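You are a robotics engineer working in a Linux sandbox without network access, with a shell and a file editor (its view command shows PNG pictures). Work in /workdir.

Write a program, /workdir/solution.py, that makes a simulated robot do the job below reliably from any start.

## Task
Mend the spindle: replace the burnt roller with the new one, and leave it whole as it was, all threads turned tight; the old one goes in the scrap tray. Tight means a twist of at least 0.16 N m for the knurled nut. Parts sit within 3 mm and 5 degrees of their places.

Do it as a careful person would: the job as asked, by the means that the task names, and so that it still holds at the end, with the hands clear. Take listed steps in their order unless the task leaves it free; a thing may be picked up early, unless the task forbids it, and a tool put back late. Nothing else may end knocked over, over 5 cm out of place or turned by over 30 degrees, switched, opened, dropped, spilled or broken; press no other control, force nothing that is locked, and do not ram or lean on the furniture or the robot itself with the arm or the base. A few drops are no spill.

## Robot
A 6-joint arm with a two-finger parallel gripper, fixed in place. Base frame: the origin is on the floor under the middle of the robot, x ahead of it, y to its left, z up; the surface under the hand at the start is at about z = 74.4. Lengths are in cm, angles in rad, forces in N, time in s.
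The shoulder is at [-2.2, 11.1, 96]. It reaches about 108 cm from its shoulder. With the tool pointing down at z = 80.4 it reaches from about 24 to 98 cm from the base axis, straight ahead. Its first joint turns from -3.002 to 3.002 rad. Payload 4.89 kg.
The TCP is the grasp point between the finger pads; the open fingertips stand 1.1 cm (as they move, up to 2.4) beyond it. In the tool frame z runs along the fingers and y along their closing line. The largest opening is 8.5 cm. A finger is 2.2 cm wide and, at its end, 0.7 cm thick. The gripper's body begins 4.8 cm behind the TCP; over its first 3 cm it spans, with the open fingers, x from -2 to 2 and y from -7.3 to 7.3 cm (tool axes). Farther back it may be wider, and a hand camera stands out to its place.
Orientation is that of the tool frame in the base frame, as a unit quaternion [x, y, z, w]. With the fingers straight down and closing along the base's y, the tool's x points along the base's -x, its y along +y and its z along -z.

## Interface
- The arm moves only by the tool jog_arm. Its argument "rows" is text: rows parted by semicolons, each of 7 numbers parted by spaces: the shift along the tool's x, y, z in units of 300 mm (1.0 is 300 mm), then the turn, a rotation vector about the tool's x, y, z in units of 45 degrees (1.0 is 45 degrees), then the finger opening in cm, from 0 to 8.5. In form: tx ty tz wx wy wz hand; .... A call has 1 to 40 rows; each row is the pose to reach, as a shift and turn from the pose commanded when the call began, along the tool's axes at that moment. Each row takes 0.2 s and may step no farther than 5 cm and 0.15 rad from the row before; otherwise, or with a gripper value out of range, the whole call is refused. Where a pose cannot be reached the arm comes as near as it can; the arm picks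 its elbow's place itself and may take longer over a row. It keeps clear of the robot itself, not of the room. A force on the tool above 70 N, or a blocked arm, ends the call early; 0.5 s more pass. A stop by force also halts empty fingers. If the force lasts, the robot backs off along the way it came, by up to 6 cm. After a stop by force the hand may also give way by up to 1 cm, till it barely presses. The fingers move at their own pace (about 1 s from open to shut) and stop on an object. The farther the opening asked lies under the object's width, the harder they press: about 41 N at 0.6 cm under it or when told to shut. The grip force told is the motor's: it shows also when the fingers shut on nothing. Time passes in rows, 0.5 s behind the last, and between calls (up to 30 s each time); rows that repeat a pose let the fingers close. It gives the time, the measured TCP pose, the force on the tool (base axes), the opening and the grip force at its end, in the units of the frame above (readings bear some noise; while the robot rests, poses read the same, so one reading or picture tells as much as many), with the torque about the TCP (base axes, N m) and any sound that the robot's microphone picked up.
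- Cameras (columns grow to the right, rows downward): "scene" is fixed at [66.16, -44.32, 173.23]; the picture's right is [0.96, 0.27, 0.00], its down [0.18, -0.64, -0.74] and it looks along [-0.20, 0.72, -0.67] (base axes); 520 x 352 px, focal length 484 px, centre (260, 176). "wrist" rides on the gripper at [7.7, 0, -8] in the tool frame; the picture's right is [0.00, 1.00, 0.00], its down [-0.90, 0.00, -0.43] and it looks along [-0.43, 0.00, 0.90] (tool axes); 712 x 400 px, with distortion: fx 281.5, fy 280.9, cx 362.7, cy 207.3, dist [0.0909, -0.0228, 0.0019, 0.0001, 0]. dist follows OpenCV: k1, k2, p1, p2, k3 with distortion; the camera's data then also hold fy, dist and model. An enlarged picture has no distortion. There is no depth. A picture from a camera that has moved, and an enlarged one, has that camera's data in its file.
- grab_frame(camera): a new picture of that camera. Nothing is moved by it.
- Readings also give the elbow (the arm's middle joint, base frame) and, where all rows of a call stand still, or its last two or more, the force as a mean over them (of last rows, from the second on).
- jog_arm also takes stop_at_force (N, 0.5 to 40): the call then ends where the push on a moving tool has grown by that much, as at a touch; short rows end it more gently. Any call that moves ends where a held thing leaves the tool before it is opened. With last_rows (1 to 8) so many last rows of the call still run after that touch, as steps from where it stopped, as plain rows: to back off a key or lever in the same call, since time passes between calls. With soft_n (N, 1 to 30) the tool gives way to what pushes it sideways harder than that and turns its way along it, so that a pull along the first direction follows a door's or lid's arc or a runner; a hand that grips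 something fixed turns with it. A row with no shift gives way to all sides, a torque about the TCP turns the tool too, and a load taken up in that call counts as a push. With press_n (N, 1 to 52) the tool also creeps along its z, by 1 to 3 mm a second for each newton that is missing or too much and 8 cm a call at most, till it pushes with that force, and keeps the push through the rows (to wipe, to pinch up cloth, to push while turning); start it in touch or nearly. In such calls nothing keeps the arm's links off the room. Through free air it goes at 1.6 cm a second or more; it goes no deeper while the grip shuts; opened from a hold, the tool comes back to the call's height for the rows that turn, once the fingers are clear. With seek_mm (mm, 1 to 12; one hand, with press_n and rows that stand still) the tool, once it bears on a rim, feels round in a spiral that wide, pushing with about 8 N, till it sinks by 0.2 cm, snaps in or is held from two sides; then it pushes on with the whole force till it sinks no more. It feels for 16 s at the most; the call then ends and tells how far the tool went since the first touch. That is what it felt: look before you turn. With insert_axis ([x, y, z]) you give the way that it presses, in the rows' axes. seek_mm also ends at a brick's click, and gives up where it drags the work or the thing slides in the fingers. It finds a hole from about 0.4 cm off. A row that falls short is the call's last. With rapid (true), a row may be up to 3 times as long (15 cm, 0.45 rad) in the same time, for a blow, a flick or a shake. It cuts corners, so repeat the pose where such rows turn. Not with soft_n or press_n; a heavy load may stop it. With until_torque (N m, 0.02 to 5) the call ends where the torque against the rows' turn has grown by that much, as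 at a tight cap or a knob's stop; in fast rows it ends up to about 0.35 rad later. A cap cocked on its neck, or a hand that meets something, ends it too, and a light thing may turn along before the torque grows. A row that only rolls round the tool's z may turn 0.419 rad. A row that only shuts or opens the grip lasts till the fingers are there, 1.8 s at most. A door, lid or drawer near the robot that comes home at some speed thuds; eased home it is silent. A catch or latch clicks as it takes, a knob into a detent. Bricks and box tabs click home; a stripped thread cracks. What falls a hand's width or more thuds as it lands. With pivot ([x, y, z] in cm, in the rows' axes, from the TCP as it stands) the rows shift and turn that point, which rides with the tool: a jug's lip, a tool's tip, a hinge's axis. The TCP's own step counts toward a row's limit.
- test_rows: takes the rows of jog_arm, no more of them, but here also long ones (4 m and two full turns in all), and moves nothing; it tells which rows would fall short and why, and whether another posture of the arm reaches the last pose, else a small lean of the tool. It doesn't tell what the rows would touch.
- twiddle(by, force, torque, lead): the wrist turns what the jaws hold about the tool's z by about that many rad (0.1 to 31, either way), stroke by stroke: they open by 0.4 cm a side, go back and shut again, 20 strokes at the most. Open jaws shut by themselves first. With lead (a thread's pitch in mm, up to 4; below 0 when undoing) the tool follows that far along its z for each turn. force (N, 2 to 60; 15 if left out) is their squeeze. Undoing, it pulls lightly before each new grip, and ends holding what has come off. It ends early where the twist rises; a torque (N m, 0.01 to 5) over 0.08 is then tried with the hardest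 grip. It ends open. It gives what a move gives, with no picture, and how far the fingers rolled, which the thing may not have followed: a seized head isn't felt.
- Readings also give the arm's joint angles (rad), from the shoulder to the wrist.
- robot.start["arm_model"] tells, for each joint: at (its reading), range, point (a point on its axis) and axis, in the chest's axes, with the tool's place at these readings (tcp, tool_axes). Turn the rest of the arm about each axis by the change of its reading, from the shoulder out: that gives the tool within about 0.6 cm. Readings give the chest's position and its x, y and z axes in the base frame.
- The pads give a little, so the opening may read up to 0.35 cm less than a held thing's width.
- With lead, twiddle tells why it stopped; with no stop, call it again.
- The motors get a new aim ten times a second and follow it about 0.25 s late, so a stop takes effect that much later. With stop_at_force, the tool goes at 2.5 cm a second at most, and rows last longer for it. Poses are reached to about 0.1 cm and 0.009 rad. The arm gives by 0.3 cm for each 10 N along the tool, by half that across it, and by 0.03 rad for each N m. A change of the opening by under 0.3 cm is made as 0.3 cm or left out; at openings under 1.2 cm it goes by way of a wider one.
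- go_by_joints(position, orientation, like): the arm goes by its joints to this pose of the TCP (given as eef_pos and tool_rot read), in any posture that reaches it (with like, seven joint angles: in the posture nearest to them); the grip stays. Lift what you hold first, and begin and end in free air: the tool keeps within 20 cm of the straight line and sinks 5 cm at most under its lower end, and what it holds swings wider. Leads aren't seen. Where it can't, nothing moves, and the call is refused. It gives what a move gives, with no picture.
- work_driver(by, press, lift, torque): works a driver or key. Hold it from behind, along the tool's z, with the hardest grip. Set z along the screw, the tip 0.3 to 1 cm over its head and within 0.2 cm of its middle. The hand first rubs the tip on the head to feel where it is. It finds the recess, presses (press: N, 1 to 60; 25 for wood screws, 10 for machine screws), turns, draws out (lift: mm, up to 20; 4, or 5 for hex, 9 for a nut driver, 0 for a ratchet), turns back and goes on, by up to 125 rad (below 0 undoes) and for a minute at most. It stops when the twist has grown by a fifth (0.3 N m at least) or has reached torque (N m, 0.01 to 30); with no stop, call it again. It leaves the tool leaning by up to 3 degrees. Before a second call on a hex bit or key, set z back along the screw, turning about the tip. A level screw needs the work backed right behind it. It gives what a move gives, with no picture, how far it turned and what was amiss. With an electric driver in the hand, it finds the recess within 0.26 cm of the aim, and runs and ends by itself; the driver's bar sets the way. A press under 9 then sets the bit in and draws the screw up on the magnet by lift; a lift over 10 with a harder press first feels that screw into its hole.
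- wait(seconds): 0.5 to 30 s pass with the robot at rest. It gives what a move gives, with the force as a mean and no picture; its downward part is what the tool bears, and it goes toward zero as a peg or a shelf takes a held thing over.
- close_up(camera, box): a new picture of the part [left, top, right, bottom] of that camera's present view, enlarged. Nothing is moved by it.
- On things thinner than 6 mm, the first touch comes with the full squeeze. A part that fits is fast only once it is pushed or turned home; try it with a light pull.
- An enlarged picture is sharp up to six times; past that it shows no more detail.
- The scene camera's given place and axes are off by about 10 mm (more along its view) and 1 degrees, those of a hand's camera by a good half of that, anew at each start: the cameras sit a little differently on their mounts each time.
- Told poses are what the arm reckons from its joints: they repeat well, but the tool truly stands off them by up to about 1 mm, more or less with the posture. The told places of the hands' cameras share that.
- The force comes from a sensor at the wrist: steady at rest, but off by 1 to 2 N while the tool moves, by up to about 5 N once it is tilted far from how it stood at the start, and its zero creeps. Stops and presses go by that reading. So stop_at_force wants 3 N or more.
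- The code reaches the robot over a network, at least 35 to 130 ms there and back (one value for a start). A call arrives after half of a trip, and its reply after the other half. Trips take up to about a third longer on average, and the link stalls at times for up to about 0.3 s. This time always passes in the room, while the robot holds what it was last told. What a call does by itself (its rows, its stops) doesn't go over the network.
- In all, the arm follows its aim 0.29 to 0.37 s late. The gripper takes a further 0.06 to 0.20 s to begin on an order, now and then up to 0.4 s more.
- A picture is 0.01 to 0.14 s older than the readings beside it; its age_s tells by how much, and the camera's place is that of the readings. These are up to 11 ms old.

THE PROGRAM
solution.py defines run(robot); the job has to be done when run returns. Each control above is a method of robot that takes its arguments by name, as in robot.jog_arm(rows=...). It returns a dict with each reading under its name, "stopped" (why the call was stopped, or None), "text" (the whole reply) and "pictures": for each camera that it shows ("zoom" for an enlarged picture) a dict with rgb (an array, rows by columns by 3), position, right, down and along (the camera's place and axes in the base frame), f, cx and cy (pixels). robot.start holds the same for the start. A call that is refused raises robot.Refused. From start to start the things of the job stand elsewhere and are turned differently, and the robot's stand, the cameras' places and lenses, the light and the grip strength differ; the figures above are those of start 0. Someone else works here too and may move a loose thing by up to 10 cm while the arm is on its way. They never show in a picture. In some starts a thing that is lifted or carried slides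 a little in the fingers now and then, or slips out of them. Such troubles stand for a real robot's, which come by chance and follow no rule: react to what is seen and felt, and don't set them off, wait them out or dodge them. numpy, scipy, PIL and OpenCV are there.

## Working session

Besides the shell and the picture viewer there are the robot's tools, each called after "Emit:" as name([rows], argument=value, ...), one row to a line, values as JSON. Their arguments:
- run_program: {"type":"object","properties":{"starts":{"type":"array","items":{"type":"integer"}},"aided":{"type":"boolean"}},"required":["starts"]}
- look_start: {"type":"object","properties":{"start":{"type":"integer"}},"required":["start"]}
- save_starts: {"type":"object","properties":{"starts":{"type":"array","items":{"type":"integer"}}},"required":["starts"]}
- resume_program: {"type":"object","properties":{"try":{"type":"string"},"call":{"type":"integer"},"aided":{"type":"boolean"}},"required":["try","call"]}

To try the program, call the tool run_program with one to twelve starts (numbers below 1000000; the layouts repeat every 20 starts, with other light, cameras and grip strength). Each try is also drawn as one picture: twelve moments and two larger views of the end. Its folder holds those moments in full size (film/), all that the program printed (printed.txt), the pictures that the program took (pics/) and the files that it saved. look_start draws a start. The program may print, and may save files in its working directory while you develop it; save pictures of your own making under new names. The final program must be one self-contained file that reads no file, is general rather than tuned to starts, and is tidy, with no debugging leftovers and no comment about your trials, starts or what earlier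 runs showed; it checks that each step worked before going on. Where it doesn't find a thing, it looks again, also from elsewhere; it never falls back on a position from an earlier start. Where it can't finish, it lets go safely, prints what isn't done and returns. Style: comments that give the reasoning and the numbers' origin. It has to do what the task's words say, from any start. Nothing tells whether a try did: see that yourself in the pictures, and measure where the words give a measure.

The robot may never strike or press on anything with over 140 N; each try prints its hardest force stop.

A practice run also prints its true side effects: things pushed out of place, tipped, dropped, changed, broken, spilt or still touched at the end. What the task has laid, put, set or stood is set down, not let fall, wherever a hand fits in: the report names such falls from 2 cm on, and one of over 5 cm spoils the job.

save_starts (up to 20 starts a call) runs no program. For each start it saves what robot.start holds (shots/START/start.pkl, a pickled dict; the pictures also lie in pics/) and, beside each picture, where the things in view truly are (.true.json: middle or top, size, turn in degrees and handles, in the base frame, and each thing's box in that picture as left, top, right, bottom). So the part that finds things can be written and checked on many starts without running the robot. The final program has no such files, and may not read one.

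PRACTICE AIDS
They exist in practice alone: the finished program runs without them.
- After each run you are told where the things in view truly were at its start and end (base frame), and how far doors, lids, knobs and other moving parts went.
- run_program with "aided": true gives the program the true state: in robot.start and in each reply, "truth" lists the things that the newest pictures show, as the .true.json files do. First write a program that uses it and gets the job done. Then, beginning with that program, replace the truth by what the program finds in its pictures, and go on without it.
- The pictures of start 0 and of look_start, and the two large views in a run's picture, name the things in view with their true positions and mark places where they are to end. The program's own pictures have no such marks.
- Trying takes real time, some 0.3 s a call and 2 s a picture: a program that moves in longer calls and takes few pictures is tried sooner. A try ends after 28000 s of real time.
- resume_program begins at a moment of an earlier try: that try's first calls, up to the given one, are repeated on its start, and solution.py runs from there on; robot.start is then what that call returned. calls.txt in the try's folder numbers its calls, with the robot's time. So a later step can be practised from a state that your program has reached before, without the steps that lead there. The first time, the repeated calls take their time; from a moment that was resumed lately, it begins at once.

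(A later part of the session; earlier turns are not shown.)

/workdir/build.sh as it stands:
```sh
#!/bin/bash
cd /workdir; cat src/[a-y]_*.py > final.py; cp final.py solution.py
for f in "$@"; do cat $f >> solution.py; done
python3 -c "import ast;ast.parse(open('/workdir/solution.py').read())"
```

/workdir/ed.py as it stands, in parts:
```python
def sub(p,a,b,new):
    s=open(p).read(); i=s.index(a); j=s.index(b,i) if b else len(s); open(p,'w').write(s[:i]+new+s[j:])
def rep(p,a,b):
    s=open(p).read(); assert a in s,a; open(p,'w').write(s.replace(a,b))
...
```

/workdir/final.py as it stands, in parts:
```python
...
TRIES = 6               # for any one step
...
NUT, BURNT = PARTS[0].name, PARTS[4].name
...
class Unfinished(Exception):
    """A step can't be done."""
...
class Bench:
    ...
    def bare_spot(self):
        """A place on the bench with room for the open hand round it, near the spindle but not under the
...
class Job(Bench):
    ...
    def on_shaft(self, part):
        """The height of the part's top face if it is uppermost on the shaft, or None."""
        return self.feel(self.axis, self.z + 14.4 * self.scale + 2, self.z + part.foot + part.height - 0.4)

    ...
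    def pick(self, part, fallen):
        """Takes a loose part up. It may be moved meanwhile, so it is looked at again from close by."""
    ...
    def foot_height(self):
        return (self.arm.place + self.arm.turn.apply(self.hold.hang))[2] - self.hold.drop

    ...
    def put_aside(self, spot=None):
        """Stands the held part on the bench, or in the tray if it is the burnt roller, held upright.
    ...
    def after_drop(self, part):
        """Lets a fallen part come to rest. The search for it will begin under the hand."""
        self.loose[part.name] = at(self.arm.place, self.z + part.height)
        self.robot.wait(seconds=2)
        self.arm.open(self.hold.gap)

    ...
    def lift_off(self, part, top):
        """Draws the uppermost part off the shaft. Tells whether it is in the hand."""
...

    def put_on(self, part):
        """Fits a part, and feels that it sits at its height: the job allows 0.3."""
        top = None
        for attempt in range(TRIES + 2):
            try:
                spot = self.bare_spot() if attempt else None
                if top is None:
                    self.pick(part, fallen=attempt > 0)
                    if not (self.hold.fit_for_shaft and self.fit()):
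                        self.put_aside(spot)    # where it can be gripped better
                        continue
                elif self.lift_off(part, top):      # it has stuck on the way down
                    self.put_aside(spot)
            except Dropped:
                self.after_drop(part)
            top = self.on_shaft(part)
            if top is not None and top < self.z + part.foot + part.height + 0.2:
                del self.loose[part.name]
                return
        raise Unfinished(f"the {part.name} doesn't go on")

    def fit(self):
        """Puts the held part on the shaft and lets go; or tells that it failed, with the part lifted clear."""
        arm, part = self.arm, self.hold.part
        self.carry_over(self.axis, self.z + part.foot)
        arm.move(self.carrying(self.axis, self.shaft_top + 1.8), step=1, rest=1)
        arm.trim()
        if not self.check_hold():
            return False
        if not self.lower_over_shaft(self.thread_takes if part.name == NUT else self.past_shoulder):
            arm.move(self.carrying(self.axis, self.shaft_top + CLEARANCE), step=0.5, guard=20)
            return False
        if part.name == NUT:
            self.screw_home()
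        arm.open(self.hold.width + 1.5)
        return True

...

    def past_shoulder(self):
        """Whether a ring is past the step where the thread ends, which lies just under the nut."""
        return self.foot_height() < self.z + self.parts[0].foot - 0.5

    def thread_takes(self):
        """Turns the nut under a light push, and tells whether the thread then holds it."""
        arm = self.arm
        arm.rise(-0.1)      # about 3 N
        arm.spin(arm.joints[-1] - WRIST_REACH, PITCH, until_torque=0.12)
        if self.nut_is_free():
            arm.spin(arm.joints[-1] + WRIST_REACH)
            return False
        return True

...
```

```bash
cd /workdir && cat src/c_vision.py
```

```text
# ---------------------------------------------------------------------------- pictures

class View:
    """A picture with its camera's place. fix shifts and turns that camera along its own axes.
    grey is the bench's colour; if it isn't given, the bench is taken to fill most of the picture."""

    def __init__(self, picture, fix=np.zeros(6), grey=None):
        self.picture = picture
        self.grey = np.median(picture['rgb'][::4, ::4], axis=(0, 1)) if grey is None else grey
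        told = np.array([picture['right'], picture['down'], picture['along']], float)
        self.eye = picture['position'] + fix[:3] @ told
        self.axes = Rotation.from_rotvec(fix[3:]).as_matrix().T @ told
        self.focal = np.array([picture['f'], picture.get('fy', picture['f'])])
        self.middle = np.array([picture['cx'], picture['cy']]) - 0.5    # arrays count from a pixel's middle
        self.size = np.array(picture['rgb'].shape[1::-1])

    def project(self, points):
        local = (points - self.eye) @ self.axes.T
        x, y = (local[..., i] / np.maximum(local[..., 2], 0.1) for i in (0, 1))
        if self.picture.get('dist') is not None:
            k1, k2, p1, p2, k3 = self.picture['dist']
            r2 = np.minimum(x * x + y * y, 3.0)     # past the picture's corners the polynomial folds back
            gain = 1 + r2 * (k1 + r2 * (k2 + r2 * k3))
            x, y = (x * gain + 2 * p1 * x * y + p2 * (r2 + 2 * x * x),
                    y * gain + 2 * p2 * x * y + p1 * (r2 + 2 * y * y))
        return np.stack([x, y], -1) * self.focal + self.middle

    def hit(self, pixels, z):
        """Where the rays of an undistorted picture's pixels meet the height z."""
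        rays = np.c_[(np.atleast_2d(pixels) - self.middle) / self.focal, np.ones(len(np.atleast_2d(pixels)))]
        return self.slide(self.eye + rays @ self.axes, z)

    def slide(self, points, z):
        """The points, moved along their lines of sight to the height z."""
        rays = points - self.eye
        return self.eye + rays * (z - self.eye[2]) / rays[..., 2:]

    def shows(self, points):
        pixels = self.project(points)
        return ((pixels >= 0) & (pixels <= self.size - 1)).all(-1)

    def flatten(self, image, grid):
        """The image as seen from straight above, for whatever lies at the grid's height."""
        middle = grid[len(grid) // 2, len(grid) // 2]
        pixels_a_cell = self.focal[0] * apart(grid[0, 0], grid[0, 1]) / np.linalg.norm(middle - self.eye)
        image = cv2.GaussianBlur(image, (0, 0), max(0.7, 0.5 * pixels_a_cell))
        return cv2.remap(image, self.project(grid).astype(np.float32), None, cv2.INTER_LINEAR,
                         borderMode=cv2.BORDER_REPLICATE)

    @cached_property
    def tone(self):
        """The square root makes the grain about equally strong in dark and light places."""
        return np.sqrt(self.picture['rgb'].astype(np.float32) + 4)

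    @cached_property
    def colours(self):
        """Lightness, red over green, green over blue: as logarithms, against the grey bench.
        That takes out the exposure and the colour cast."""
        logs = np.log((self.picture['rgb'] + np.float32(8)) / np.float32(self.grey + 8))
        return np.dstack([logs.mean(-1), logs[..., 0] - logs[..., 1], logs[..., 1] - logs[..., 2]])

    def edges(self, grid):
        """Edge normals as complex numbers with doubled angles, so that it's all one which side is the
        lighter. Their length nears 1 at any crisp edge, however faint: metal may be as grey as the bench."""
        flat = cv2.GaussianBlur(self.flatten(self.tone, grid), (0, 0), 0.6)
        slope = (cv2.Sobel(flat, -1, 1, 0) + 1j * cv2.Sobel(flat, -1, 0, 1)) / 8
        steep = np.linalg.norm(slope, axis=-1)
        crisp = np.maximum(steep - cv2.GaussianBlur(steep, (0, 0), 1.5), 0)    # soft shadows drop out
        return np.exp(1j * np.angle((slope ** 2).sum(-1))) * crisp ** 2 / (crisp ** 2 + GRAIN ** 2) * self.shows(grid)


def peaks(scores, floor, gap, most):
    """Indices of the highest local peaks over floor."""
    found = np.argwhere((scores > floor) & (scores == maximum_filter(scores, gap)))
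    return sorted(map(tuple, found), key=lambda index: -scores[index])[:most]


def circle_match(edges, radius):
    """For each cell, the share of a circle round it (radius in cells) that has an edge along it."""
    ticks = np.arange(-int(radius) - 2, int(radius) + 3)
    offsets = ticks + 1j * ticks[:, None]
    band = np.maximum(0, 1 - abs(abs(offsets) - radius))
    kernel = band * np.exp(2j * np.angle(offsets)) / band.sum()
    return sum(cv2.filter2D(np.float32(half(edges)), -1, half(kernel).copy(), borderType=cv2.BORDER_CONSTANT)
               for half in (np.real, np.imag))


def outline_match(view, part, around, reach, step):
    """How well an upright part fits the picture, for each place of its top face within reach of around."""
    grid = level_grid(around, reach + part.widest + 2 * step, step)
    edges = view.edges(grid)
    scores = [circle_match(edges, radius / step) for radius in (part.bore, part.radius, part.bush) if radius]
    if part.has_disc:
        scores.append(circle_match(view.edges(grid - part.drums[1][1] * UP), part.base / step))
    # All the parts have a bore, so that alone mustn't count for much: hence a product.
    scores = np.maximum(scores, 0)
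    return grid, np.sqrt(scores[0] * scores[1:].mean(0)) * (apart(grid, around) <= reach)


def coloured_like(part, colours):
    low, high = np.transpose(COLOURS[part.colour])
    return ((colours > low) & (colours < high)).all(-1)


def has_colour(view, part, points, share):
    columns, rows = np.clip(view.project(points).round().astype(int), 0, view.size - 1).T
    return coloured_like(part, view.colours[rows, columns]).mean() > share


def spot_upright(view, part, around, reach):
    """Likely places of an upright part's top face in a whole picture, as (score, place)."""
    grid, scores = outline_match(view, part, around, reach, 0.12)
    outer, depth, _ = max(part.drums)
    inner = part.radius if part.has_disc else max(part.bush, part.bore)
    face = circle(24) * np.linspace(inner + 0.2, outer - 0.2, 3)[:, None, None] - depth * UP
    return [(scores[index], grid[index]) for index in peaks(scores, 0.5, 15, 12)
            if has_colour(view, part, grid[index] + face, 0.7)]


def contour(part, tops, axes, eye):
    """Short strokes along the edges of a part that show from eye, for many poses at once:
    their starts and their ends, each as poses x strokes x 3."""
    tops, axes = tops[:, None], axes[:, None]
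    sight = unit(eye - tops)
    facing = (axes * sight).sum(-1, keepdims=True)
    side = unit(np.cross(axes, sight))
    angles = np.linspace(0, 2 * np.pi, 33)[:, None]
    spokes = np.cos(angles) * side + np.sin(angles) * np.cross(side, axes)      # the first half is toward the eye
    lines = [tops - np.where(facing > 0, 0, part.height) * axes + radius * spokes
             for radius in (part.bore, part.bush) if radius]
    for radius, start, end in part.drums:
        near, far = (tops - np.where(facing > 0, *ends) * axes for ends in ((start, end), (end, start)))
        flank = near + np.linspace(0, 1, 6)[:, None] * (far - near)
        merged = (radius < part.widest) & (abs(facing) > 0.7)   # a hub's far rim doesn't show against a face of its own shade
        lines += [near + radius * spokes[:, :17], np.where(merged, near, near + radius * spokes[:, 16:]),
                  far + radius * spokes[:, :17], flank + radius * side, flank - radius * side]
        if part.ribbed and radius == part.radius:               # the ribs show where they catch the light from above
            ribs = np.where(abs(axes[..., 2:]) < 0.7, flank[:, 1:-1], near)
            lines += [ribs + radius * spokes[:, [index]] for index in range(3, 14)]
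    starts = np.concatenate([line[:, :-1] for line in lines], 1)
    ends = np.concatenate([line[:, 1:] for line in lines], 1)
    # A stroke shrinks to nothing if its line of sight, between a drum's two faces, comes within its radius.
    depth = ((tops - starts) * axes).sum(-1, keepdims=True)
    outward, slant = starts - tops + depth * axes, sight - facing * axes
    nearest = -(outward * slant).sum(-1, keepdims=True) / (1.0001 - facing ** 2)
    for radius, start, end in part.drums:
        first, last = np.sort([(depth - face) / (facing + 1e-9) for face in (start + 0.02, end - 0.02)], 0)
        passing = outward + np.clip(nearest, np.maximum(first, 0), last) * slant
        ends = np.where((last > 0) & (np.linalg.norm(passing, axis=-1, keepdims=True) < radius - 0.05), starts, ends)
    return starts, ends


class EdgeMap:
    """A picture's edges round a place, for matching a part that may lie any way up."""
    STEP = 0.12

    def __init__(self, view, part, around):
        self.view, self.part = view, part
        self.grid = level_grid(around, part.widest + 4, self.STEP)
        self.edges = view.edges(self.grid)

    def strokes(self, tops, axes):
        """The contour's strokes: their cells (rows, columns), and their normals times their lengths."""
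        starts, ends = ((self.view.slide(points, self.grid[0, 0, 2]) - self.grid[0, 0]) @ [1, 1j, 0]
                        for points in contour(self.part, tops, axes, self.view.eye))
        middles = (starts + ends) / 2 / self.STEP
        return np.array([middles.imag, middles.real]), -np.exp(2j * np.angle(ends - starts)) * abs(ends - starts)

    def scores(self, tops, axes):
        """The length of contour that has an edge along it, less a fifth of all: chance gives as much."""
        cells, normals = self.strokes(tops, axes)
        return ((map_coordinates(self.edges, cells, order=1) * normals.conj()).real - 0.2 * abs(normals)).sum(1)

    def likeness(self, top, axis):
        """The share of the contour that shows, in the direction where that is least; 0 if the colour is wrong.
        The straight edges of other things may give a good score, but not in all directions."""
        part, middle = self.part, top - axis * self.part.height / 2
        body = middle + 0.8 * (contour(part, top[None], axis[None], self.view.eye)[0] - middle)
        cells, normals = self.strokes(top[None], axis[None])
        fits = (map_coordinates(self.edges, cells, order=1) * normals.conj()).real
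        shares = np.maximum(np.cos(np.angle(normals) - np.arange(8)[:, None] * np.pi / 4), 0.1) ** 2
        return min((fits * shares).sum(1) / (abs(normals) * shares).sum(1)) * has_colour(self.view, part, body, 0.35)

    def guesses(self, floor):
        """For axes about 15 degrees apart, the place on the floor where the part fits best: tops, axes."""
        tilts = np.radians(np.arange(0, 181 if self.part.base else 91, 15))
        axes = np.concatenate([circle(max(1, round(24 * np.sin(tilt)))) * np.sin(tilt) + np.cos(tilt) * UP
                               for tilt in tilts])
        middle = len(self.grid) // 2
        tops = self.grid[middle, middle] + axes * self.part.height / 2
        tops[:, 2] = floor + self.part.drop(axes)
        cells, normals = self.strokes(tops, axes)
        spectrum = np.fft.fft2(self.edges, (128, 128))
        shifts = np.arange(-20, 21)     # 2.4 cm either way
        for top, (rows, columns), weights in zip(tops, cells.round().astype(int).swapaxes(0, 1) % 128, normals):
            kernel = np.zeros((128, 128), complex)
            np.add.at(kernel, (rows, columns), weights)
            match = np.fft.ifft2(spectrum * np.fft.fft2(kernel).conj()).real[np.ix_(shifts, shifts)]
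            top[:2] += shifts[list(np.unravel_index(match.argmax(), match.shape)[::-1])] * self.STEP
        return tops, axes


def spot_fallen(view, part, around, ruled_out):
    """Likely places, in a whole picture, of a part that may lie any way up; the best first."""
    step = 0.15
    grid = level_grid(around + part.height * UP, 30, step)
    near_colour = cv2.dilate(np.uint8(coloured_like(part, view.flatten(view.colours, grid))), np.ones((5, 5)))
    edges = view.edges(grid) * near_colour * (view.project(grid)[..., 1] < 0.64 * view.size[1])     # not the fingers
    # Edges of all directions close together mark a small thing; along a straight edge the two terms cancel.
    blur = 0.8 * part.widest / step
    busy = gaussian_filter(abs(edges), blur) - abs(gaussian_filter(edges, blur))
    places = [grid[index] for index in peaks(busy, 0.03, 13, 60) if not ruled_out(grid[index])]
    found = []
    for place in places[:12]:
        edge_map = EdgeMap(view, part, place)
        tops, axes = edge_map.guesses(around[2])
        scores = edge_map.scores(tops, axes)
        likeness, index = max((edge_map.likeness(tops[index], axes[index]), index) for index in np.argsort(-scores)[:8])
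        if likeness > 0.1:      # a lenient test: fit_pose has the last word
            found.append((likeness * scores[index], tops[index] - axes[index] * part.height / 2))
    return [middle for _, middle in sorted(found, key=lambda match: -match[0])]


def fit_pose(views, part, around, floor):
    """The pose that suits close-ups from several sides best: its likeness, the top face's middle, the axis."""
    maps = [EdgeMap(view, part, around) for view in views]
    random = np.random.default_rng(0)

    def scores(tops, axes):     # a part seldom comes to rest aslant
        aslant = (abs(axes[:, 2]) > 0.01) & (abs(axes[:, 2]) < 0.999)
        return np.mean([edge_map.scores(tops, axes) for edge_map in maps], 0) * np.where(aslant, 0.8, 1)

    def refine(top, axis):
        freedom = np.array([1, 1, abs(axis[2]) > 0.01]) * (abs(axis[2]) < 0.999)    # what stands or lies stays so
        for reach in np.geomspace(0.15, 0.02, 10):
            noise = reach * random.normal(size=(2, 50, 3))
            tops, axes = top + noise[0], unit(axis + freedom * noise[1])
            best = np.argsort(-scores(tops, axes))[:5]
            top, axis = tops[best].mean(0), unit(axes[best].mean(0))
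        return scores(top[None], axis[None])[0], top, axis

    # The first view leaves the height open, as the part may rest on something. The others settle it.
    tops, axes = maps[0].guesses(floor)
    lifted = np.array([views[0].slide(tops, tops[:, 2:] + lift) for lift in np.arange(0, 5, 0.4)])
    table = np.array([scores(tops, axes) for tops in lifted])
    fits = [refine(lifted[table[:, index].argmax(), index], axes[index]) for index in np.argsort(-table.max(0))[:5]]
    if part.base:   # the other way up, with its wider drum in the same place
        fits += [refine(top - sum(max(part.drums)[1:]) * axis, -axis) for _, top, axis in fits]
    _, top, axis = max(fits, key=lambda fit: fit[0])
    return np.mean([edge_map.likeness(top, axis) for edge_map in maps]), top, axis


def measure_bore(view, part, around, reach):
    """The middle of a part's bore in a close-up, to about 0.01, and the pixels of its rim; or None."""
    grid, scores = outline_match(view, part, around, reach, 0.1)
    if scores.max() < 0.3:
        return None
    centre, radius, spokes = grid.reshape(-1, 3)[scores.argmax()], part.bore, circle(72)
    for span in (0.12, 0.05):   # the steepest step along each spoke, then again nearer to the fitted circle
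        pixels = view.project(centre + spokes[:, None] * (radius + np.linspace(-span, span, 61))[:, None])
        tones = np.dstack([map_coordinates(plane, [pixels[..., 1], pixels[..., 0]], prefilter=False)
                           for plane in cv2.split(cv2.GaussianBlur(view.tone, (0, 0), 1.0))])
        rim = pixels[np.arange(72), np.linalg.norm(np.gradient(tones, axis=1), axis=-1).argmax(1)]
        points = view.hit(rim, around[2])
        fit = least_squares(lambda x: apart(points, x) - x[2], [*centre[:2], radius], loss='cauchy', f_scale=0.005)
        centre, radius = at(fit.x, around[2]), fit.x[2]
    on_circle = abs(fit.fun) < 0.02
    return (centre, rim[on_circle]) if on_circle.mean() > 0.6 and abs(radius - part.bore) < 0.09 else None


def draw_spindle(view, foot, yaw, scale):
    """The whole spindle as this camera would see it, in labels: 1 bench round it, 2 dark, 3 the painted
    housing, 0 anything. Returns the drawing and its top left corner in the picture."""
    def block(size, margin=0.0):
        depth, width, top = np.multiply(size, scale)
        corners = rectangle(foot, yaw, depth + margin, width + margin)
        return np.r_[corners + (top > 2) * PLATE[2] * UP, corners + top * UP]

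    def drum(part):
        rim = foot + circle(12) * part.widest * scale
        return np.r_[rim + part.foot * scale * UP, rim + (part.foot + part.height) * scale * UP]

    solids = [(1, block(PLATE, 2.0)), (0, block(LUGS)), (2, block(PLATE)), (3, block(HOUSING))]
    solids += [(2 * (part.colour == 'black'), drum(part)) for part in PARTS[4::-1]]
    outlines = [view.project(points) for _, points in solids]
    corner = np.floor(np.concatenate(outlines).min(0)).astype(int)
    drawing = np.zeros(np.ceil(np.concatenate(outlines).max(0) - corner).astype(int)[::-1] + 1, np.uint8)
    for (label, _), outline in zip(solids, outlines):
        cv2.fillConvexPoly(drawing, cv2.convexHull(np.int32((outline - corner) * 16)), label, shift=4)
    return drawing, corner


def find_spindle(view, bench, around=None):
    """The spindle's foot and the yaw of its plate's short axis, away from the robot; or None.

    Each blue or green patch is tried as the housing. The leaflet's drawings of it fail: they
    lack the size and the perspective of the real one."""
    light, red, yellow = cv2.split(cv2.GaussianBlur(view.colours, (0, 0), 0.8))
    painted = np.clip((-red - yellow / 2 - 0.1) / 0.2, 0, 1)
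    _, _, stats, middles = cv2.connectedComponentsWithStats(np.uint8(painted > 0.6))
    patches = middles[1 + np.argsort(-stats[1:, cv2.CC_STAT_AREA])[:12]]
    feet = [at(point, bench) for point in view.hit(patches, bench + 3)]
    best, found = 0.6, None
    for foot in feet:
        if not 25 < apart(foot, UP) < 100 or (around is not None and apart(foot, around) > 10):
            continue
        surround = view.flatten(light, level_grid(foot, 12, 1.0))
        dark = np.clip((np.median(surround) - light - 0.1) / 0.3, 0, 1)
        layers = [(1 - dark) * (1 - painted), dark * (1 - painted), painted]
        slack = int(5 * view.focal[0] / np.linalg.norm(foot - view.eye))    # 5 cm, in pixels
        for yaw in np.arctan2(foot[1], foot[0]) + np.radians(np.arange(-90, 90, 5)):
            drawing, corner = draw_spindle(view, foot, yaw, 0.96)
            size = np.array(drawing.shape[::-1]) + 2 * slack
            scores = 1.0
            for label, layer in enumerate(layers, 1):
                mask = np.float32(drawing == label)
                patch = cv2.getRectSubPix(layer, size.tolist(), (corner - slack + (size - 1) / 2).tolist())
                scores = scores * cv2.matchTemplate(patch, mask / (mask.sum() + 1), cv2.TM_CCORR)
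            _, score, _, shift = cv2.minMaxLoc(np.cbrt(scores))
            if score > best:
                pixel = view.project(foot) + shift - slack
                fit = least_squares(lambda x: view.project(at(x, bench)) - pixel, foot[:2])
                best, found = score, (at(fit.x, bench), yaw)
    return found


def find_board(view, foot, yaw):
    """The middle of the leaflet's lower edge and the yaw that it leans toward; or None.
    It is the nearest long straight edge behind the spindle."""
    step, lines = 0.25, []
    grid = level_grid(foot + 15 * heading(yaw), 50, step)
    edges = view.edges(grid)
    behind, along = np.arange(8, 32, step), np.arange(-45, 45, step)
    for angle in yaw + np.radians(np.arange(-30, 30, 0.5)):
        points = foot + behind[:, None, None] * heading(angle) + along[:, None] * heading(angle + np.pi / 2)
        cells = np.float32((points - grid[0, 0])[..., :2] / step)
        fit = cv2.remap(np.float32((edges * np.exp(-2j * angle)).real), cells, None, cv2.INTER_LINEAR)
        fit = uniform_filter1d(fit, int(BOARD_WIDTH / step), axis=1, mode='constant')
        # A centimetre nearer counts as much as 3 percent more of the edge.
        merit = np.where(fit > 0.5, fit - 0.03 * behind[:, None], -np.inf)
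        lines.append((merit.max(), points.reshape(-1, 3)[merit.argmax()], angle))
    merit, middle, angle = max(lines, key=lambda line: line[0])
    return (middle, angle) if np.isfinite(merit) else None


def find_tray(view, around):
    """The yellow tray's rim as (middle, yaw, half length, half width); or None."""
    step = 0.25
    grid = level_grid(around + TRAY_RIM * UP, 50, step)
    colours = view.flatten(view.colours, grid)
    yellow = (colours[..., 2] > 0.3) & (colours[..., 2] > 2 * colours[..., 1]) & view.shows(grid)
    # The opening takes off anything as narrow as the brass spacer.
    yellow = cv2.morphologyEx(np.uint8(yellow), cv2.MORPH_OPEN, cv2.getStructuringElement(cv2.MORPH_ELLIPSE, (11, 11)))
    patches, _ = cv2.findContours(yellow, cv2.RETR_EXTERNAL, cv2.CHAIN_APPROX_SIMPLE)
    patch = max(patches, key=cv2.contourArea, default=None)
    if patch is None or cv2.contourArea(patch) * step ** 2 < 50:    # a quarter of the tray
        return None
    middle, size, angle = cv2.minAreaRect(patch)
    return grid[0, 0] + at(middle, 0) * step, np.radians(angle), size[0] * step / 2, size[1] * step / 2


def bare_bench(view, around):
    """A grid on the bench, and each point's distance from the nearest thing, edge or unseen place."""
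    step = 0.25
    grid = level_grid(around, 35, step)
    colours = view.flatten(view.colours, grid)
    bare = (abs(view.edges(grid)) < 0.8) & (abs(colours) < (0.6, 0.2, 0.2)).all(-1) & view.shows(grid)
    bare &= view.project(grid)[..., 1] < view.middle[1] + 15    # the hand and its load fill the lower half
    return grid, cv2.distanceTransform(cv2.medianBlur(np.uint8(bare), 3), cv2.DIST_L2, 5) * step


class HandCamera:
    """Takes the hand camera's pictures, corrected for how it really sits on its mount."""

    def __init__(self, robot, arm):
        self.robot, self.arm = robot, arm
        self.first = View(robot.start['pictures']['wrist'])
        self.offset = arm.turn.inv().apply(self.first.eye - arm.place)
        self.axes = arm.turn.inv().apply(self.first.axes)
        self.fix, self.grey = np.zeros(6), None

    def frame(self):
        return View(self.robot.grab_frame(camera='wrist')['pictures']['wrist'], self.fix, self.grey)

    def close_up(self, point, radius):
        pose = dict(zip(('right', 'down', 'along'), self.arm.turn.apply(self.axes)),
                    position=self.arm.place + self.arm.turn.apply(self.offset))
        pixels = View({**self.first.picture, **pose}, self.fix).project(point + circle(12) * radius)
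        box = np.r_[np.clip(pixels.min(0), 0, self.first.size - 40), np.clip(pixels.max(0), 40, self.first.size)]
        reply = self.robot.close_up(camera='wrist', box=box.astype(int).tolist())
        return View(reply['pictures']['zoom'], self.fix, self.grey)

    def calibrate(self, sightings, top):
        """Finds the mount's error that makes all sightings (picture, rim pixels) of a bore at the height
        of top agree. Returns the bore's middle and how far the worst sighting then lies from it."""
        def circles(fix):
            fits = []
            for picture, rim in sightings:
                points = View(picture, fix).hit(rim, top[2])[:, :2]
                x, y, rest = np.linalg.lstsq(np.c_[2 * points, np.ones(len(rim))], (points ** 2).sum(1), rcond=None)[0]
                fits.append((x, y, np.sqrt(rest + x * x + y * y)))
            return np.array(fits)

        def misfit(fix):    # each term over what is to be expected of it; the mount's is from its description
            fits = circles(fix)
            return np.r_[((fits - fits.mean(0)) / (0.02, 0.02, 0.006)).ravel(), fix[:3] / 0.6, fix[3:] / 0.01]

        self.fix = least_squares(misfit, self.fix, x_scale=[1, 1, 1, 0.02, 0.02, 0.02]).x
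        fits = circles(self.fix)
        return at(fits.mean(0), top[2]), apart(fits, fits.mean(0)).max()
```

```bash
cd /workdir && cat src/d_bench.py; cat dev.py; cat ed.py; cat lg.sh; cat rel.py
```

```text
# ---------------------------------------------------------------------------- the work place

class Bench:
    """What is known of the work place, and the ways to look at it and to get about over it."""

    def __init__(self, robot):
        self.robot = robot
        self.arm = Arm(robot)
        self.camera = HandCamera(robot, self.arm)
        self.z, self.scale = BENCH_GUESS, 1.0
        self.axis = self.yaw = None     # the spindle's foot, and the way from the robot across it
        self.board = self.tray = None
        self.parts = PARTS
        self.loose = {}                 # for each part that lies about, where its top face was last seen

    def travel(self, place, yaw=None, lean=0.0, height=HOVER, hold=None):
        """Goes straight up, and then across to that height over place; higher where things are in the way.
        With a hold, it keeps as low as they allow, so that the part couldn't fall far."""
        arm, yaw = self.arm, self.yaw if yaw is None else yaw
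        start, end = at(arm.aim, max(arm.aim[2], self.z + HOVER)), at(place, self.z + height)
        # Far leans are for the two ends only: on the way they would swing the wrist about.
        first, last = np.clip([arm.lean, lean], 0, 0.5)
        way = spread([(*start, arm.yaw, arm.lean), (*start, arm.yaw, first), (*end, yaw, last), (*end, yaw, lean)], 2.5)
        points = self.obstacles(but=hold and hold.part)
        for pose in way:
            turn = attitude(*pose[3:])
            if hold:
                pose[2] = hold.lowest(pose[:3], turn, points, self.z)
            while len(points) and room_for_hand(points, self.z, pose[:3], turn, arm.opening) < CLEARANCE:
                pose[2] += 0.5
        rows = np.arange(len(way))
        way[:, 2] = (way[:, 2] - 3 * abs(rows - rows[:, None])).max(1)      # no more than 3 up or down in a row
        for pose in way:    # high up, the arm reaches less far
            while too_far(pose[:3], attitude(*pose[3:])):
                pose[:2] -= 0.3 * unit(pose[:2] - SHOULDER[:2])
        if abs(way[0, 2] - arm.aim[2]) > 0.3:
            arm.move(way[0, :3], step=3)
        arm.follow(way)
        arm.trim()

    def beside(self, place, behind, left=0.0):
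        """A point on the bench, counted from a place, and kept well off the 24 that the arm can't reach within."""
        place = place + behind * heading(self.yaw) + left * heading(self.yaw + np.pi / 2)
        return at(place * max(32 / apart(place, UP), 1), self.z)

    def feel(self, place, high, low, opening=1.4):
        """The height between high and low at which the fingertips meet something; or None.
        At the usual opening they pass the shaft with 0.2 to spare and land on any ring."""
        arm, tip = self.arm, fingertip(opening)
        if apart(arm.aim, place) > 0.5 or arm.lean:
            self.travel(place)
        arm.move(at(place, high + tip), step=2)
        arm.open(opening)
        arm.trim()
        for step in (0.3, 0.1):     # the second, slow touch also shows that the first was a real one
            if not arm.move(at(place, low + tip), step=step, guard=TOUCH):
                arm.move(at(place, high + tip), step=2)
                return None
            height = arm.place[2] - tip
            arm.rise(0.4)
        return height

    def survey(self):
        """Finds the spindle to about 1 cm, and the leaflet behind it."""
        def wide_views():
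            yield View(self.robot.start['pictures']['scene'])
            for bearing in np.arctan2(self.arm.aim[1], self.arm.aim[0]) + np.array([0, -0.7, 0.7, -1.4]):
                self.travel(55 * heading(bearing), bearing, height=SURVEY + 5)
                yield self.camera.frame()
                yield View(self.robot.grab_frame(camera='scene')['pictures']['scene'])

        for wide in wide_views():
            found = find_spindle(wide, self.z)
            if found:
                self.travel(*found, height=SURVEY)
                view = self.camera.frame()
                found = find_spindle(view, self.z, around=found[0])
            if found:
                self.axis, self.yaw = found
                self.board, self.camera.grey = find_board(view, *found), view.grey
                return
        raise Unfinished("the spindle can't be found")

    def measure(self):
        """Gauges the bench and the spindle's size, then calibrates the camera and finds the shaft's axis."""
        arm = self.arm
        bench = self.feel(self.bare_spot(), self.z + 3.5, self.z - 3.5)
        top = bench and self.feel(self.axis, bench + 17, bench + 12)
        if top is None:
            raise Unfinished("the bench or the nut isn't where it was seen")
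        self.z = bench
        self.rescale((top - bench - 0.15) / (PARTS[0].foot + PARTS[0].height))  # the nut may be 0 to 0.3 loose
        nut, top = self.parts[0], at(self.axis, top)
        arm.open(2 * nut.radius + 2.5)
        # Far and near, to both sides, and turned round: that tells the mount's shift from its turn.
        sightings, scatter = [], np.inf
        for behind, left, up, turn in ((0, 0, 12, 0), (0, 6, 6, 0), (0, -6, 6, 0), (5, 0, 6, 0), (0, 0, 4, 0),
                                       (0, 0, 4, 2.1), (0, 0, 4, -2.1), (0, 0, 1.2, 0)):
            place = top + behind * heading(self.yaw) + left * heading(self.yaw + np.pi / 2) + up * UP
            arm.spin((arm.joints[0] + turn if turn else self.yaw) - arm.yaw)
            arm.move(place, step=3, rest=1)
            view = self.camera.close_up(top, nut.radius + 1.8)
            bore = measure_bore(view, nut, top, 1.8)
            if bore:
                sightings.append((view.picture, bore[1]))
                top, scatter = self.camera.calibrate(sightings, top)
        if len(sightings) < 6 or scatter > 0.12:
            raise Unfinished("the nut's bore can't be made out")
        self.axis = at(top, self.z)
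        arm.open(WIDEST)
        self.travel(self.beside(self.axis, 4), height=SURVEY)
        self.board = find_board(self.camera.frame(), self.axis, self.yaw) or self.board

    def rescale(self, scale):
        self.scale, self.parts = scale, [part.scaled(scale) for part in PARTS]

    def board_points(self):
        middle, yaw = self.board
        up_the_board = BOARD_TOP * (UP + np.tan(BOARD_LEAN) * heading(yaw))
        ridge = np.r_[np.linspace(0 * UP, up_the_board, 20), np.linspace(up_the_board, BOARD_DEPTH * heading(yaw), 20)]
        along = np.linspace(-0.5, 0.5, 30)[:, None, None] * BOARD_WIDTH * heading(yaw + np.pi / 2)
        return (at(middle, self.z) + ridge + along).reshape(-1, 3)

    def obstacles(self, but, at_spindle=False):
        """Points on everything that the hand has to keep clear of. At the spindle, its holds see to the stack."""
        if self.axis is None:
            return np.zeros((0, 3))
        points = [rectangle(self.axis + top * UP, self.yaw, depth, width, 16)
                  for depth, width, top in np.multiply((PLATE, LUGS, HOUSING), self.scale)]
        if not at_spindle:
            points += [self.axis + z * UP + circle(6) * SHAFT_RADIUS for z in np.arange(5, 15) * self.scale]
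        for part in self.parts:
            top = self.loose.get(part.name, self.axis + (part.foot + part.height) * UP)
            if not (but and but.name == part.name) and (part.name in self.loose or not at_spindle):
                points += [top - start * UP + circle(16) * radius for radius, start, _ in part.drums]
        if self.tray:
            points.append(rectangle(*self.tray, 20))
        if self.board:
            points.append(self.board_points())
        return np.concatenate(points)

    def screened(self, view, point):
        """Whether what shows at that point is really on the spindle, or drawn on the leaflet."""
        sight = view.slide(point, self.z + np.arange(0, BOARD_TOP, 0.25)[:, None])
        heights = sight[:, 2] - self.z
        if ((apart(sight, self.axis) < 1.5) & (heights < 16)).any():
            return True
        if not self.board:
            return False
        behind, along, _ = Rotation.from_euler('z', -self.board[1]).apply(sight - self.board[0]).T
        return ((behind > heights * np.tan(BOARD_LEAN)) & (abs(along) < BOARD_WIDTH / 2 + 2)).any()

    def take_stock(self, view):
        """Notes where the loose parts that stand upright are in a picture, and returns those."""
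        matches = [(score, part.name, top) for part in self.parts if part.name in self.loose
                   for score, top in spot_upright(view, part, at(self.arm.place, self.z + part.height), 28)
                   if not self.screened(view, top)]
        seen = {}
        for _, name, top in sorted(matches, key=lambda match: -match[0]):
            if name not in seen and all(apart(top, other) > 1.5 for other in seen.values()):
                seen[name] = view.slide(top, top[2] + self.floor_at(top) - self.z)
        self.loose.update(seen)
        return seen

    def in_tray(self, place):
        return bool(self.tray) and within(place, *self.tray)

    def floor_at(self, place):
        if within(place, self.axis, self.yaw, *np.multiply(PLATE[:2], self.scale)):
            return self.z + PLATE[2] * self.scale
        return self.z + TRAY_FLOOR * self.in_tray(place)

    def look_round(self, first, height):
        """Takes the hand from lookout to lookout, beginning over the place first."""
        if first is not None:
            self.travel(first, height=height)
            yield
        for behind, left in ((-14, 0), (4, 0), (-3, 22), (-22, 22), (-32, 0), (-22, -22), (-3, -22),
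                             (-25, -50), (0, -50), (22, -32), (22, 32), (0, 50), (-25, 50)):
            self.travel(self.beside(self.axis, behind, left), height=max(height, LOOK))
            yield

    def find(self, part, closely=False):
        """The middle of a loose part's top face, and its axis. A part that seems to stand upright
        is taken to do so, unless closely is set."""
        inspected, best = [], (0.0, None, None)
        lookouts = self.look_round(self.loose.setdefault(part.name, self.beside(self.axis, -8)), HOVER)
        for count, _ in enumerate(lookouts):
            self.arm.open(WIDEST)
            view = self.camera.frame()
            others = self.take_stock(view)
            places = [others.pop(part.name)] if part.name in others else []
            if places and not closely:
                return places[0], UP
            places += spot_fallen(view, part, at(self.arm.place, self.z), lambda place: self.screened(view, place)
                                  or apart(place, UP) < 26 or too_far(place, attitude(0))
                                  or any(apart(place, other) < 1.5 for other in others.values()))
            # Grey metal on the grey bench may show few of its edges: the longer the search, the fewer will do.
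            enough = 0.18 - 0.006 * count
            for place in places[:4]:
                if best[0] < enough and all(apart(place, other) > 1.5 for other in [*inspected, *others.values()]):
                    best = max(best, self.inspect(part, place), key=lambda fit: fit[0])
                    inspected.append(place)
            if best[0] >= enough:
                self.loose[part.name] = best[1]
                return best[1:]
        raise Unfinished(f"the {part.name} can't be found")

    def inspect(self, part, place):
        """Looks at a place from above and from both sides. Returns the part's likeness and pose there."""
        views = []
        for behind, left in ((4, 0), (-1, 10), (-1, -10)):
            self.travel(self.beside(place, behind, left))
            views.append(self.camera.close_up(place, part.widest + 3.5))
        likeness, top, axis = fit_pose(views, part, place, self.z)
        if not -0.4 < top[2] - part.drop(axis) - self.z < self.floor_at(top) - self.z + 0.5:
            likeness /= 3       # sunk in the bench, or with nothing known to bear it
        if axis[2] < 0 and not part.base:   # a plain ring is the same either way up
            top, axis = top - part.height * axis, -axis
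        return likeness, top, np.sign(axis[2]) * UP if abs(axis[2]) > np.cos(0.14) else axis

    def find_tray(self):
        """Locates the tray from right above it, where it shows whole."""
        for _ in self.look_round(self.tray and self.tray[0], SURVEY):
            aim = self.arm.place
            for _ in range(3):
                tray = find_tray(self.camera.frame(), at(self.arm.place, self.z))
                if not tray:
                    break
                self.tray = tray
                if apart(tray[0], aim) < 4:
                    return tray[0]
                aim = tray[0]
                self.travel(aim, height=SURVEY)
        raise Unfinished("the scrap tray can't be found")

    def bare_spot(self):
        """A place on the bench with room for the open hand round it, near the spindle but not under the
        hand when that works there."""
        for _ in self.look_round(self.beside(self.axis, -17), HOVER):
            grid, room = bare_bench(self.camera.frame(), at(self.arm.place, self.z))
            distance = apart(grid, self.axis)
            usable = (room > 5.5) & (distance > 16) & (distance < 32) & ((grid - self.axis) @ heading(self.yaw) < 0)
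            if usable.any():
                merit = np.minimum(room, 7.5) - 0.25 * distance - 0.05 * apart(grid, self.arm.place)
                return grid[usable][merit[usable].argmax()]
        raise Unfinished('there is no free place on the bench')




# ======== development logging (not part of the final program)
import pickle as _pk, traceback as _tb
np.set_printoptions(precision=2, suppress=True, linewidth=250)
_S = dict(n=0, t=0, truth={}, depth=0, pics=[], ev=[], job=None, torque=0)
def _fmt(x):
    if isinstance(x, View): return ''
    if isinstance(x, Hold): return 'Hold' + _fmt([x.yaw, x.lean, x.end_lean, x.width, x.tilt_left])
    if isinstance(x, Part): return x.name
    if isinstance(x, (float, np.floating)): return '%.2f' % x
    if isinstance(x, (tuple, list)): return '(' + ' '.join(map(_fmt, x)) + ')'
    if isinstance(x, dict): return '{' + ' '.join(k + _fmt(v) for k, v in x.items()) + '}'
    return str(x)
class _Spy:
    def __init__(s, r): s.r = r; s.start = r.start; s.Refused = r.Refused; s.note(r.start)
    def note(s, r):
        for t in r.get('truth') or []:
            if 'centre' in t: _S['truth'][t['name']] = t
    def __getattr__(s, name):
        def call(**k):
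            r = getattr(s.r, name)(**k); _S['n'] += 1; s.note(r)
            if 'eef_pos' in r:
                _S['t'] = r['time']
                extra = [l[:150] for l in r['text'].split('\n') if not l.startswith(('time', 'eef_pos', 'tool_rot', 'force:', 'wrist_torque', 'grip_', 'joint', 'elbow', 'chest', 'mean force'))]
                print('   .', _S['n'], r['time'], r['eef_pos'], 'q6', r['joint angles'][-1], 'F', r['force'], 'T', r['wrist_torque'], 'w', r['grip_width'], r['grip_force'], *extra)
            for key, p in (r.get('pictures') or {}).items():
                j = _S['job']
                _S['pics'].append(dict(n=_S['n'], key=key, pic={**p, 'rgb': cv2.imencode('.png', p['rgb'])[1]}, fix=j.camera.fix, truth=r.get('truth'), place=j.arm.place, quat=j.arm.turn.as_quat(), z=j.z, scale=j.scale, axis=j.axis, yaw=j.yaw, board=j.board, tray=j.tray, width=j.arm.width))
                print('   p', _S['n'], key)
            return r
        return call
def _wrap(cls, name, show=True):
    f = getattr(cls, name, None)
    if f is None: return
    def g(self, *a, **k):
        print('#' + ' ' * _S['depth'], _S['n'], name, _fmt(a) if show else ''); _S['depth'] += 1
        n0 = _S['n']
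        try: r = f(self, *a, **k)
        finally: _S['depth'] -= 1
        part = a[0] if a and isinstance(a[0], Part) else getattr(getattr(self, 'hold', None), 'part', None)
        t = _S['truth'].get(part.name) if part else None
        if r is not None: print('#' + ' ' * _S['depth'], _S['n'], name, '->', _fmt(r), *(['TRUE', t['centre'], t['foot_top_z'], t['tilt']] if t and name in ('sight', 'find', 'inspect', 'on_shaft', 'check_hold') else []), *(['hang', self.hold.hang] if name in ('check_hold', 'grip') else []))
        short = part.name.split()[0][:5] if part else ''
        if name in ('after_drop', 'stand_up', 'turn_over'): _S['ev'].append(f'{name}:{short}@{n0}')
        if r is False and name != 'nut_is_free' or (r is None and name == 'sight'): _S['ev'].append(f'no-{name}:{short}@{n0}')
        if name == 'lower_over_shaft' and _S['n'] - n0 > 4: _S['ev'].append(f'pecks{(_S["n"] - n0) // 2}:{short}@{n0}')
        if name == 'find' and _S['n'] - n0 > 12: _S['ev'].append(f'search{_S["n"] - n0}:{short}@{n0}')
        if name == 'steady_twist': _S['torque'] = (r, _S['torque'] and _S['torque'][0])
        if name == 'calibrate': _S['scatter'] = r[1]
        return r
    setattr(cls, name, g)
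for _n in 'survey measure feel take_stock find find_tray bare_spot gauge_shaft on_shaft inspect sight grip pick check_hold set_down put_aside after_drop take_off lift_off nut_is_free unscrew put_on fit lower_over_shaft screw_home thread_takes steady_twist tighten check_scrap rescale stand_up turn_over'.split(): _wrap(Job, _n)
_wrap(Job, 'approach', False); _wrap(Job, 'choose', False)
_fp = fit_pose
def fit_pose(*a):
    r = _fp(*a); print('#', _S['n'], 'fit_pose', _fmt(r)); return r
_wrap(HandCamera, 'calibrate', False)
_init = Job.__init__
def _ji(self, robot): _S['job'] = self; _init(self, robot)
Job.__init__ = _ji
_run = run
def run(robot):
    try: _run(_Spy(robot))
    except Exception: print(_tb.format_exc()); _S['ev'].append('CRASH ' + _tb.format_exc()[-300:])
    j = _S['job']; _pk.dump(_S['pics'], open('data.pkl', 'wb'))
    print('# STATE', _fmt([j.z, j.scale, j.axis, j.yaw, j.board, j.tray, j.shaft_top]))
    print(' ' * 2500)
    print('SUMMARY calls', _S['n'], 't', _S['t'], 'todo', len(j.to_do), 'twist', _fmt(_S['torque']), 'scatter %.3f' % _S.get('scatter', -1), *_S['ev'])
def sub(p,a,b,new):
    s=open(p).read(); i=s.index(a); j=s.index(b,i) if b else len(s); open(p,'w').write(s[:i]+new+s[j:])
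def rep(p,a,b):
    s=open(p).read(); assert a in s,a; open(p,'w').write(s.replace(a,b))
A,B,C,D,E='src/a_head.py','src/b_arm.py','src/c_vision.py','src/d_bench.py','src/e_job.py'
#!/bin/bash
# lg.sh RUN from to [all]
awk -v a=$2 -v b=$3 -v all=$4 '{n=$2+0} (n>=a && n<=b && (all!="" || $1=="#")) || ($1!="#" && $1!="." && $1!="p" && NF>0)' runs/*$1/printed.txt | sed 's/: the force on the tool changed.*tool got//; s/  */ /g; s/, / /g' | cut -c1-230
import re,sys,glob
for f in sorted(sum([glob.glob(f'runs/{a}*/printed.txt') for a in sys.argv[1:]],[])):
    out=[];z=None;rel=None
    for l in open(f):
        m=re.match(r'   \. (\d+) \S+ \[\S+ \S+ (\S+)\]',l)
        if m: z=float(m[2])
        m=re.search(r'check_hold -> .*hang \[(.*)\]',l)
        if m: h=[float(x) for x in m[1].split()]
        if 'lower_over_shaft -> True' in l: rel=z
        m=re.search(r'on_shaft -> (\S+)',l)
        if m and rel: out.append('%.2f'%(rel-h[2]-float(m[1]))); rel=None
    print(f[5:17],*out)
```

```bash
cd /workdir && cat > e8.py <<'EOF'
from ed import *
sub(E,'    def past_shoulder(self):','    def thread_takes','''    def is_seated(self):
        """Whether a ring has come down to its seat. Having slid, it may hang 1 lower than reckoned."""
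        return self.foot_height() < self.z + self.hold.part.foot + 1.2

''')
rep(E,'self.past_shoulder','self.is_seated')
sub(E,'    def put_on(self, part):','    def fit(self):','''    def put_on(self, part):
        """Fits a part, and feels that it sits at its height: the job allows 0.3."""
        top = None
        for attempt in range(TRIES + 2):
            fitted = False
            try:
                spot = self.bare_spot() if attempt else None
                if top is None:
                    self.pick(part, fallen=attempt > 0)
                    fitted = self.hold.fit_for_shaft and self.fit()
                    if not fitted:
                        self.put_aside(spot)    # where it can be gripped better
                        continue
                elif self.lift_off(part, top):      # it has stuck on the way down
                    self.put_aside(spot)
            except Dropped:
                self.after_drop(part)
            # A ring that slipped out may have found its seat by itself; the nut also has to be tight.
            top = self.on_shaft(part)
            if top is not None and top < self.z + part.foot + part.height + 0.2 and (fitted or part.name != NUT):
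                del self.loose[part.name]
                return
        raise Unfinished(f"the {part.name} doesn't go on")

''')
rep(C,"""        merged = (radius < part.widest) & (abs(facing) > 0.7)   # a hub's far rim doesn't show against a face of its own shade
""","""        # Seen from above, a hub's far rim is lost against the disc, which has the same shade.
        merged = (radius < part.widest) & (abs(facing) > 0.7)
""")
EOF
python3 e8.py && ./build.sh dev.py && awk 'length>120{print FILENAME": "FNR": "length}' final.py
```

```text
(no output)
```

Emit:
run_program(starts=[139,140,142,157])

```text
start 139: the program ran to its end; ended at 795 s after 475 calls; force stops 0; side effects: none; picture: runs/021_start139/film.png
truly, at the start (base frame, cm): new roller middle [49.6, 40.5, 75.7], turned -2.0 degrees; guide flange middle [60.0, 28.4, 82.8], turned -54.0 degrees; brass spacer middle [60.0, 28.4, 84.4], turned -54.0 degrees; toothed pulley middle [60.0, 28.4, 86.0], turned -54.0 degrees; knurled nut middle [60.0, 28.4, 87.7], turned -54.0 degrees; burnt roller middle [60.0, 28.4, 80.6], turned -54.0 degrees; scrap tray top [73.0, 13.3, 74.6], turned -62.0 degrees
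truly, at the end (base frame, cm): new roller middle [60.0, 28.4, 80.6], turned -1.0 degrees; guide flange middle [60.0, 28.4, 82.8], turned -53.0 degrees; toothed pulley middle [60.1, 28.4, 86.0], turned -35.0 degrees; knurled nut middle [60.0, 28.4, 87.7], turned -25.0 degrees; burnt roller middle [72.9, 13.2, 76.0], turned -61.0 degrees; scrap tray top [73.0, 13.3, 74.6], turned -62.0 degrees; scrap tray middle [73.0, 13.3, 75.7], turned -62.0 degrees; leaflet middle [86.5, 46.3, 87.6], turned -53.0 degrees
                                                                                                                                                                                                                                                                                                                                                                                                                                                                                                                                                                                                                                                                                                                                                                                                                                                                                                                                                                                                                                                                                                                                                                                                                                                                                                                                                                                                                                                                                                                                                                                                                                                                                                                                                                                                                                                                                                                                                           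                                                                                                                                                                                                                                                                                                                                                                                                                                                                                                                                 
SUMMARY calls 475 t 795.2 todo 0 twist (0.24 0.22) scatter 0.012 after_drop:tooth@159 pecks3:knurl@402

start 140: the program ran to its end; ended at 744 s after 446 calls; force stops 0; side effects: none; picture: runs/021_start140/film.png
truly, at the start (base frame, cm): new roller middle [37.4, 44.9, 75.7], turned 1.0 degrees; guide flange middle [47.7, 49.3, 82.5], turned -33.0 degrees; brass spacer middle [47.7, 49.3, 84.0], turned -33.0 degrees; toothed pulley middle [47.7, 49.3, 85.5], turned -33.0 degrees; knurled nut middle [47.7, 49.3, 87.4], turned -117.0 degrees; burnt roller middle [47.7, 49.3, 80.4], turned -33.0 degrees; scrap tray top [52.8, 31.8, 74.8], turned -53.0 degrees; scrap tray middle [52.8, 31.8, 75.9], turned -53.0 degrees
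truly, at the end (base frame, cm): new roller middle [47.6, 49.3, 80.4], turned -19.0 degrees; guide flange middle [47.7, 49.3, 82.5], turned -37.0 degrees; brass spacer middle [47.7, 49.2, 84.0], turned -33.0 degrees; toothed pulley middle [47.6, 49.3, 85.5], turned -33.0 degrees; knurled nut middle [47.7, 49.3, 87.2], turned 52.0 degrees; burnt roller middle [52.8, 31.9, 76.1], turned -48.0 degrees; scrap tray top [52.8, 31.8, 74.8], turned -53.0 degrees; scrap tray middle [52.8, 31.8, 75.9], turned -53.0 degrees
                                                                                                                                                                                                                                                                                                                                                                                                                                                                                                                                                                                                                                                                                                                                                                                                                                                                                                                                                                                                                                                                                                                                                                                                                                                                                                                                                                                                                                                                                                                                                                                                                                                                                                                                                                                                                                                                                                                                                      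                                                                                                                                                                                                                                                                                                                                                                                                                                                                                                                                     
SUMMARY calls 446 t 743.7 todo 0 twist (0.25 -0.00) scatter 0.036 after_drop:guide@268 pecks3:knurl@385

start 142: the program ran to its end; ended at 840 s after 483 calls; force stops 0; side effects: none; picture: runs/021_start142/film.png
truly, at the start (base frame, cm): new roller middle [52.0, 67.4, 76.0], turned 112.0 degrees; guide flange middle [53.2, 57.9, 83.0], turned -32.0 degrees; toothed pulley middle [53.2, 57.9, 86.1], turned -32.0 degrees; knurled nut middle [53.2, 57.9, 87.7], turned -32.0 degrees; burnt roller middle [53.2, 57.9, 80.8], turned -32.0 degrees; scrap tray top [70.9, 49.2, 75.0], turned -57.0 degrees
truly, at the end (base frame, cm): new roller middle [53.2, 58.0, 80.8], turned 107.0 degrees; guide flange middle [53.2, 57.9, 83.0], turned -31.0 degrees; toothed pulley middle [53.2, 58.0, 86.1], turned -39.0 degrees; knurled nut middle [53.2, 57.9, 87.7], turned 70.0 degrees; burnt roller middle [70.8, 49.3, 76.4], turned -84.0 degrees; scrap tray top [70.9, 49.2, 75.0], turned -57.0 degrees; scrap tray middle [70.9, 49.2, 76.2], turned -57.0 degrees; leaflet middle [64.6, 83.5, 87.9], turned -41.0 degrees
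                                                                                                                                                                                                                                                                                                                                                                                                                                                                                                                                                                                                                                                                                                                                                                                                                                                                                                                                                                                                                                                                                                                                                                                                                                                                                                                                                                                                                                                                                                                                                                                                                                                                                                                                                                                                                                                                                                                                                                                                                                                                                                                                                                                                                                                                                                                                                                                                                                                                                                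                 
SUMMARY calls 483 t 840.4 todo 0 twist (0.26 0.24) scatter 0.017 pecks3:knurl@398

start 157: the program ran to its end; ended at 734 s after 441 calls; force stops 0; side effects: none; picture: runs/021_start157/film.png
truly, at the start (base frame, cm): new roller middle [51.9, 63.3, 75.0], turned -62.0 degrees; guide flange middle [48.3, 54.8, 81.7], turned -39.0 degrees; toothed pulley middle [48.3, 54.8, 84.7], turned -39.0 degrees; knurled nut middle [48.3, 54.8, 86.4], turned -39.0 degrees; burnt roller middle [48.3, 54.8, 79.7], turned -39.0 degrees; scrap tray top [54.3, 39.5, 74.0], turned -74.0 degrees; scrap tray middle [54.3, 39.5, 75.1], turned -74.0 degrees
truly, at the end (base frame, cm): new roller middle [48.3, 54.8, 79.7], turned -64.0 degrees; guide flange middle [48.3, 54.8, 81.7], turned -39.0 degrees; toothed pulley middle [48.3, 54.8, 84.7], turned -39.0 degrees; knurled nut middle [48.3, 54.8, 86.4], turned -35.0 degrees; burnt roller middle [54.3, 39.4, 75.3], turned -74.0 degrees; scrap tray top [54.3, 39.5, 74.0], turned -74.0 degrees; scrap tray middle [54.3, 39.5, 75.1], turned -74.0 degrees; leaflet middle [72.8, 71.4, 86.9], turned -37.0 degrees
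                                                                                                                                                                                                                                                                                                                                                                                                                                                                                                                                                                                                                                                                                                                                                                                                                                                                                                                                                                                                                                                                                                                                                                                                                                                                                                                                                                                                                                                                                                                                                                                                                                                                                                                                                                                                                                                                                                                                                                                                                                                                                                                                                                                                                                                                                                                                                                                                                                                                                                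                 
SUMMARY calls 441 t 734.1 todo 0 twist (0.25 0.24) scatter 0.023 pecks3:knurl@368
```

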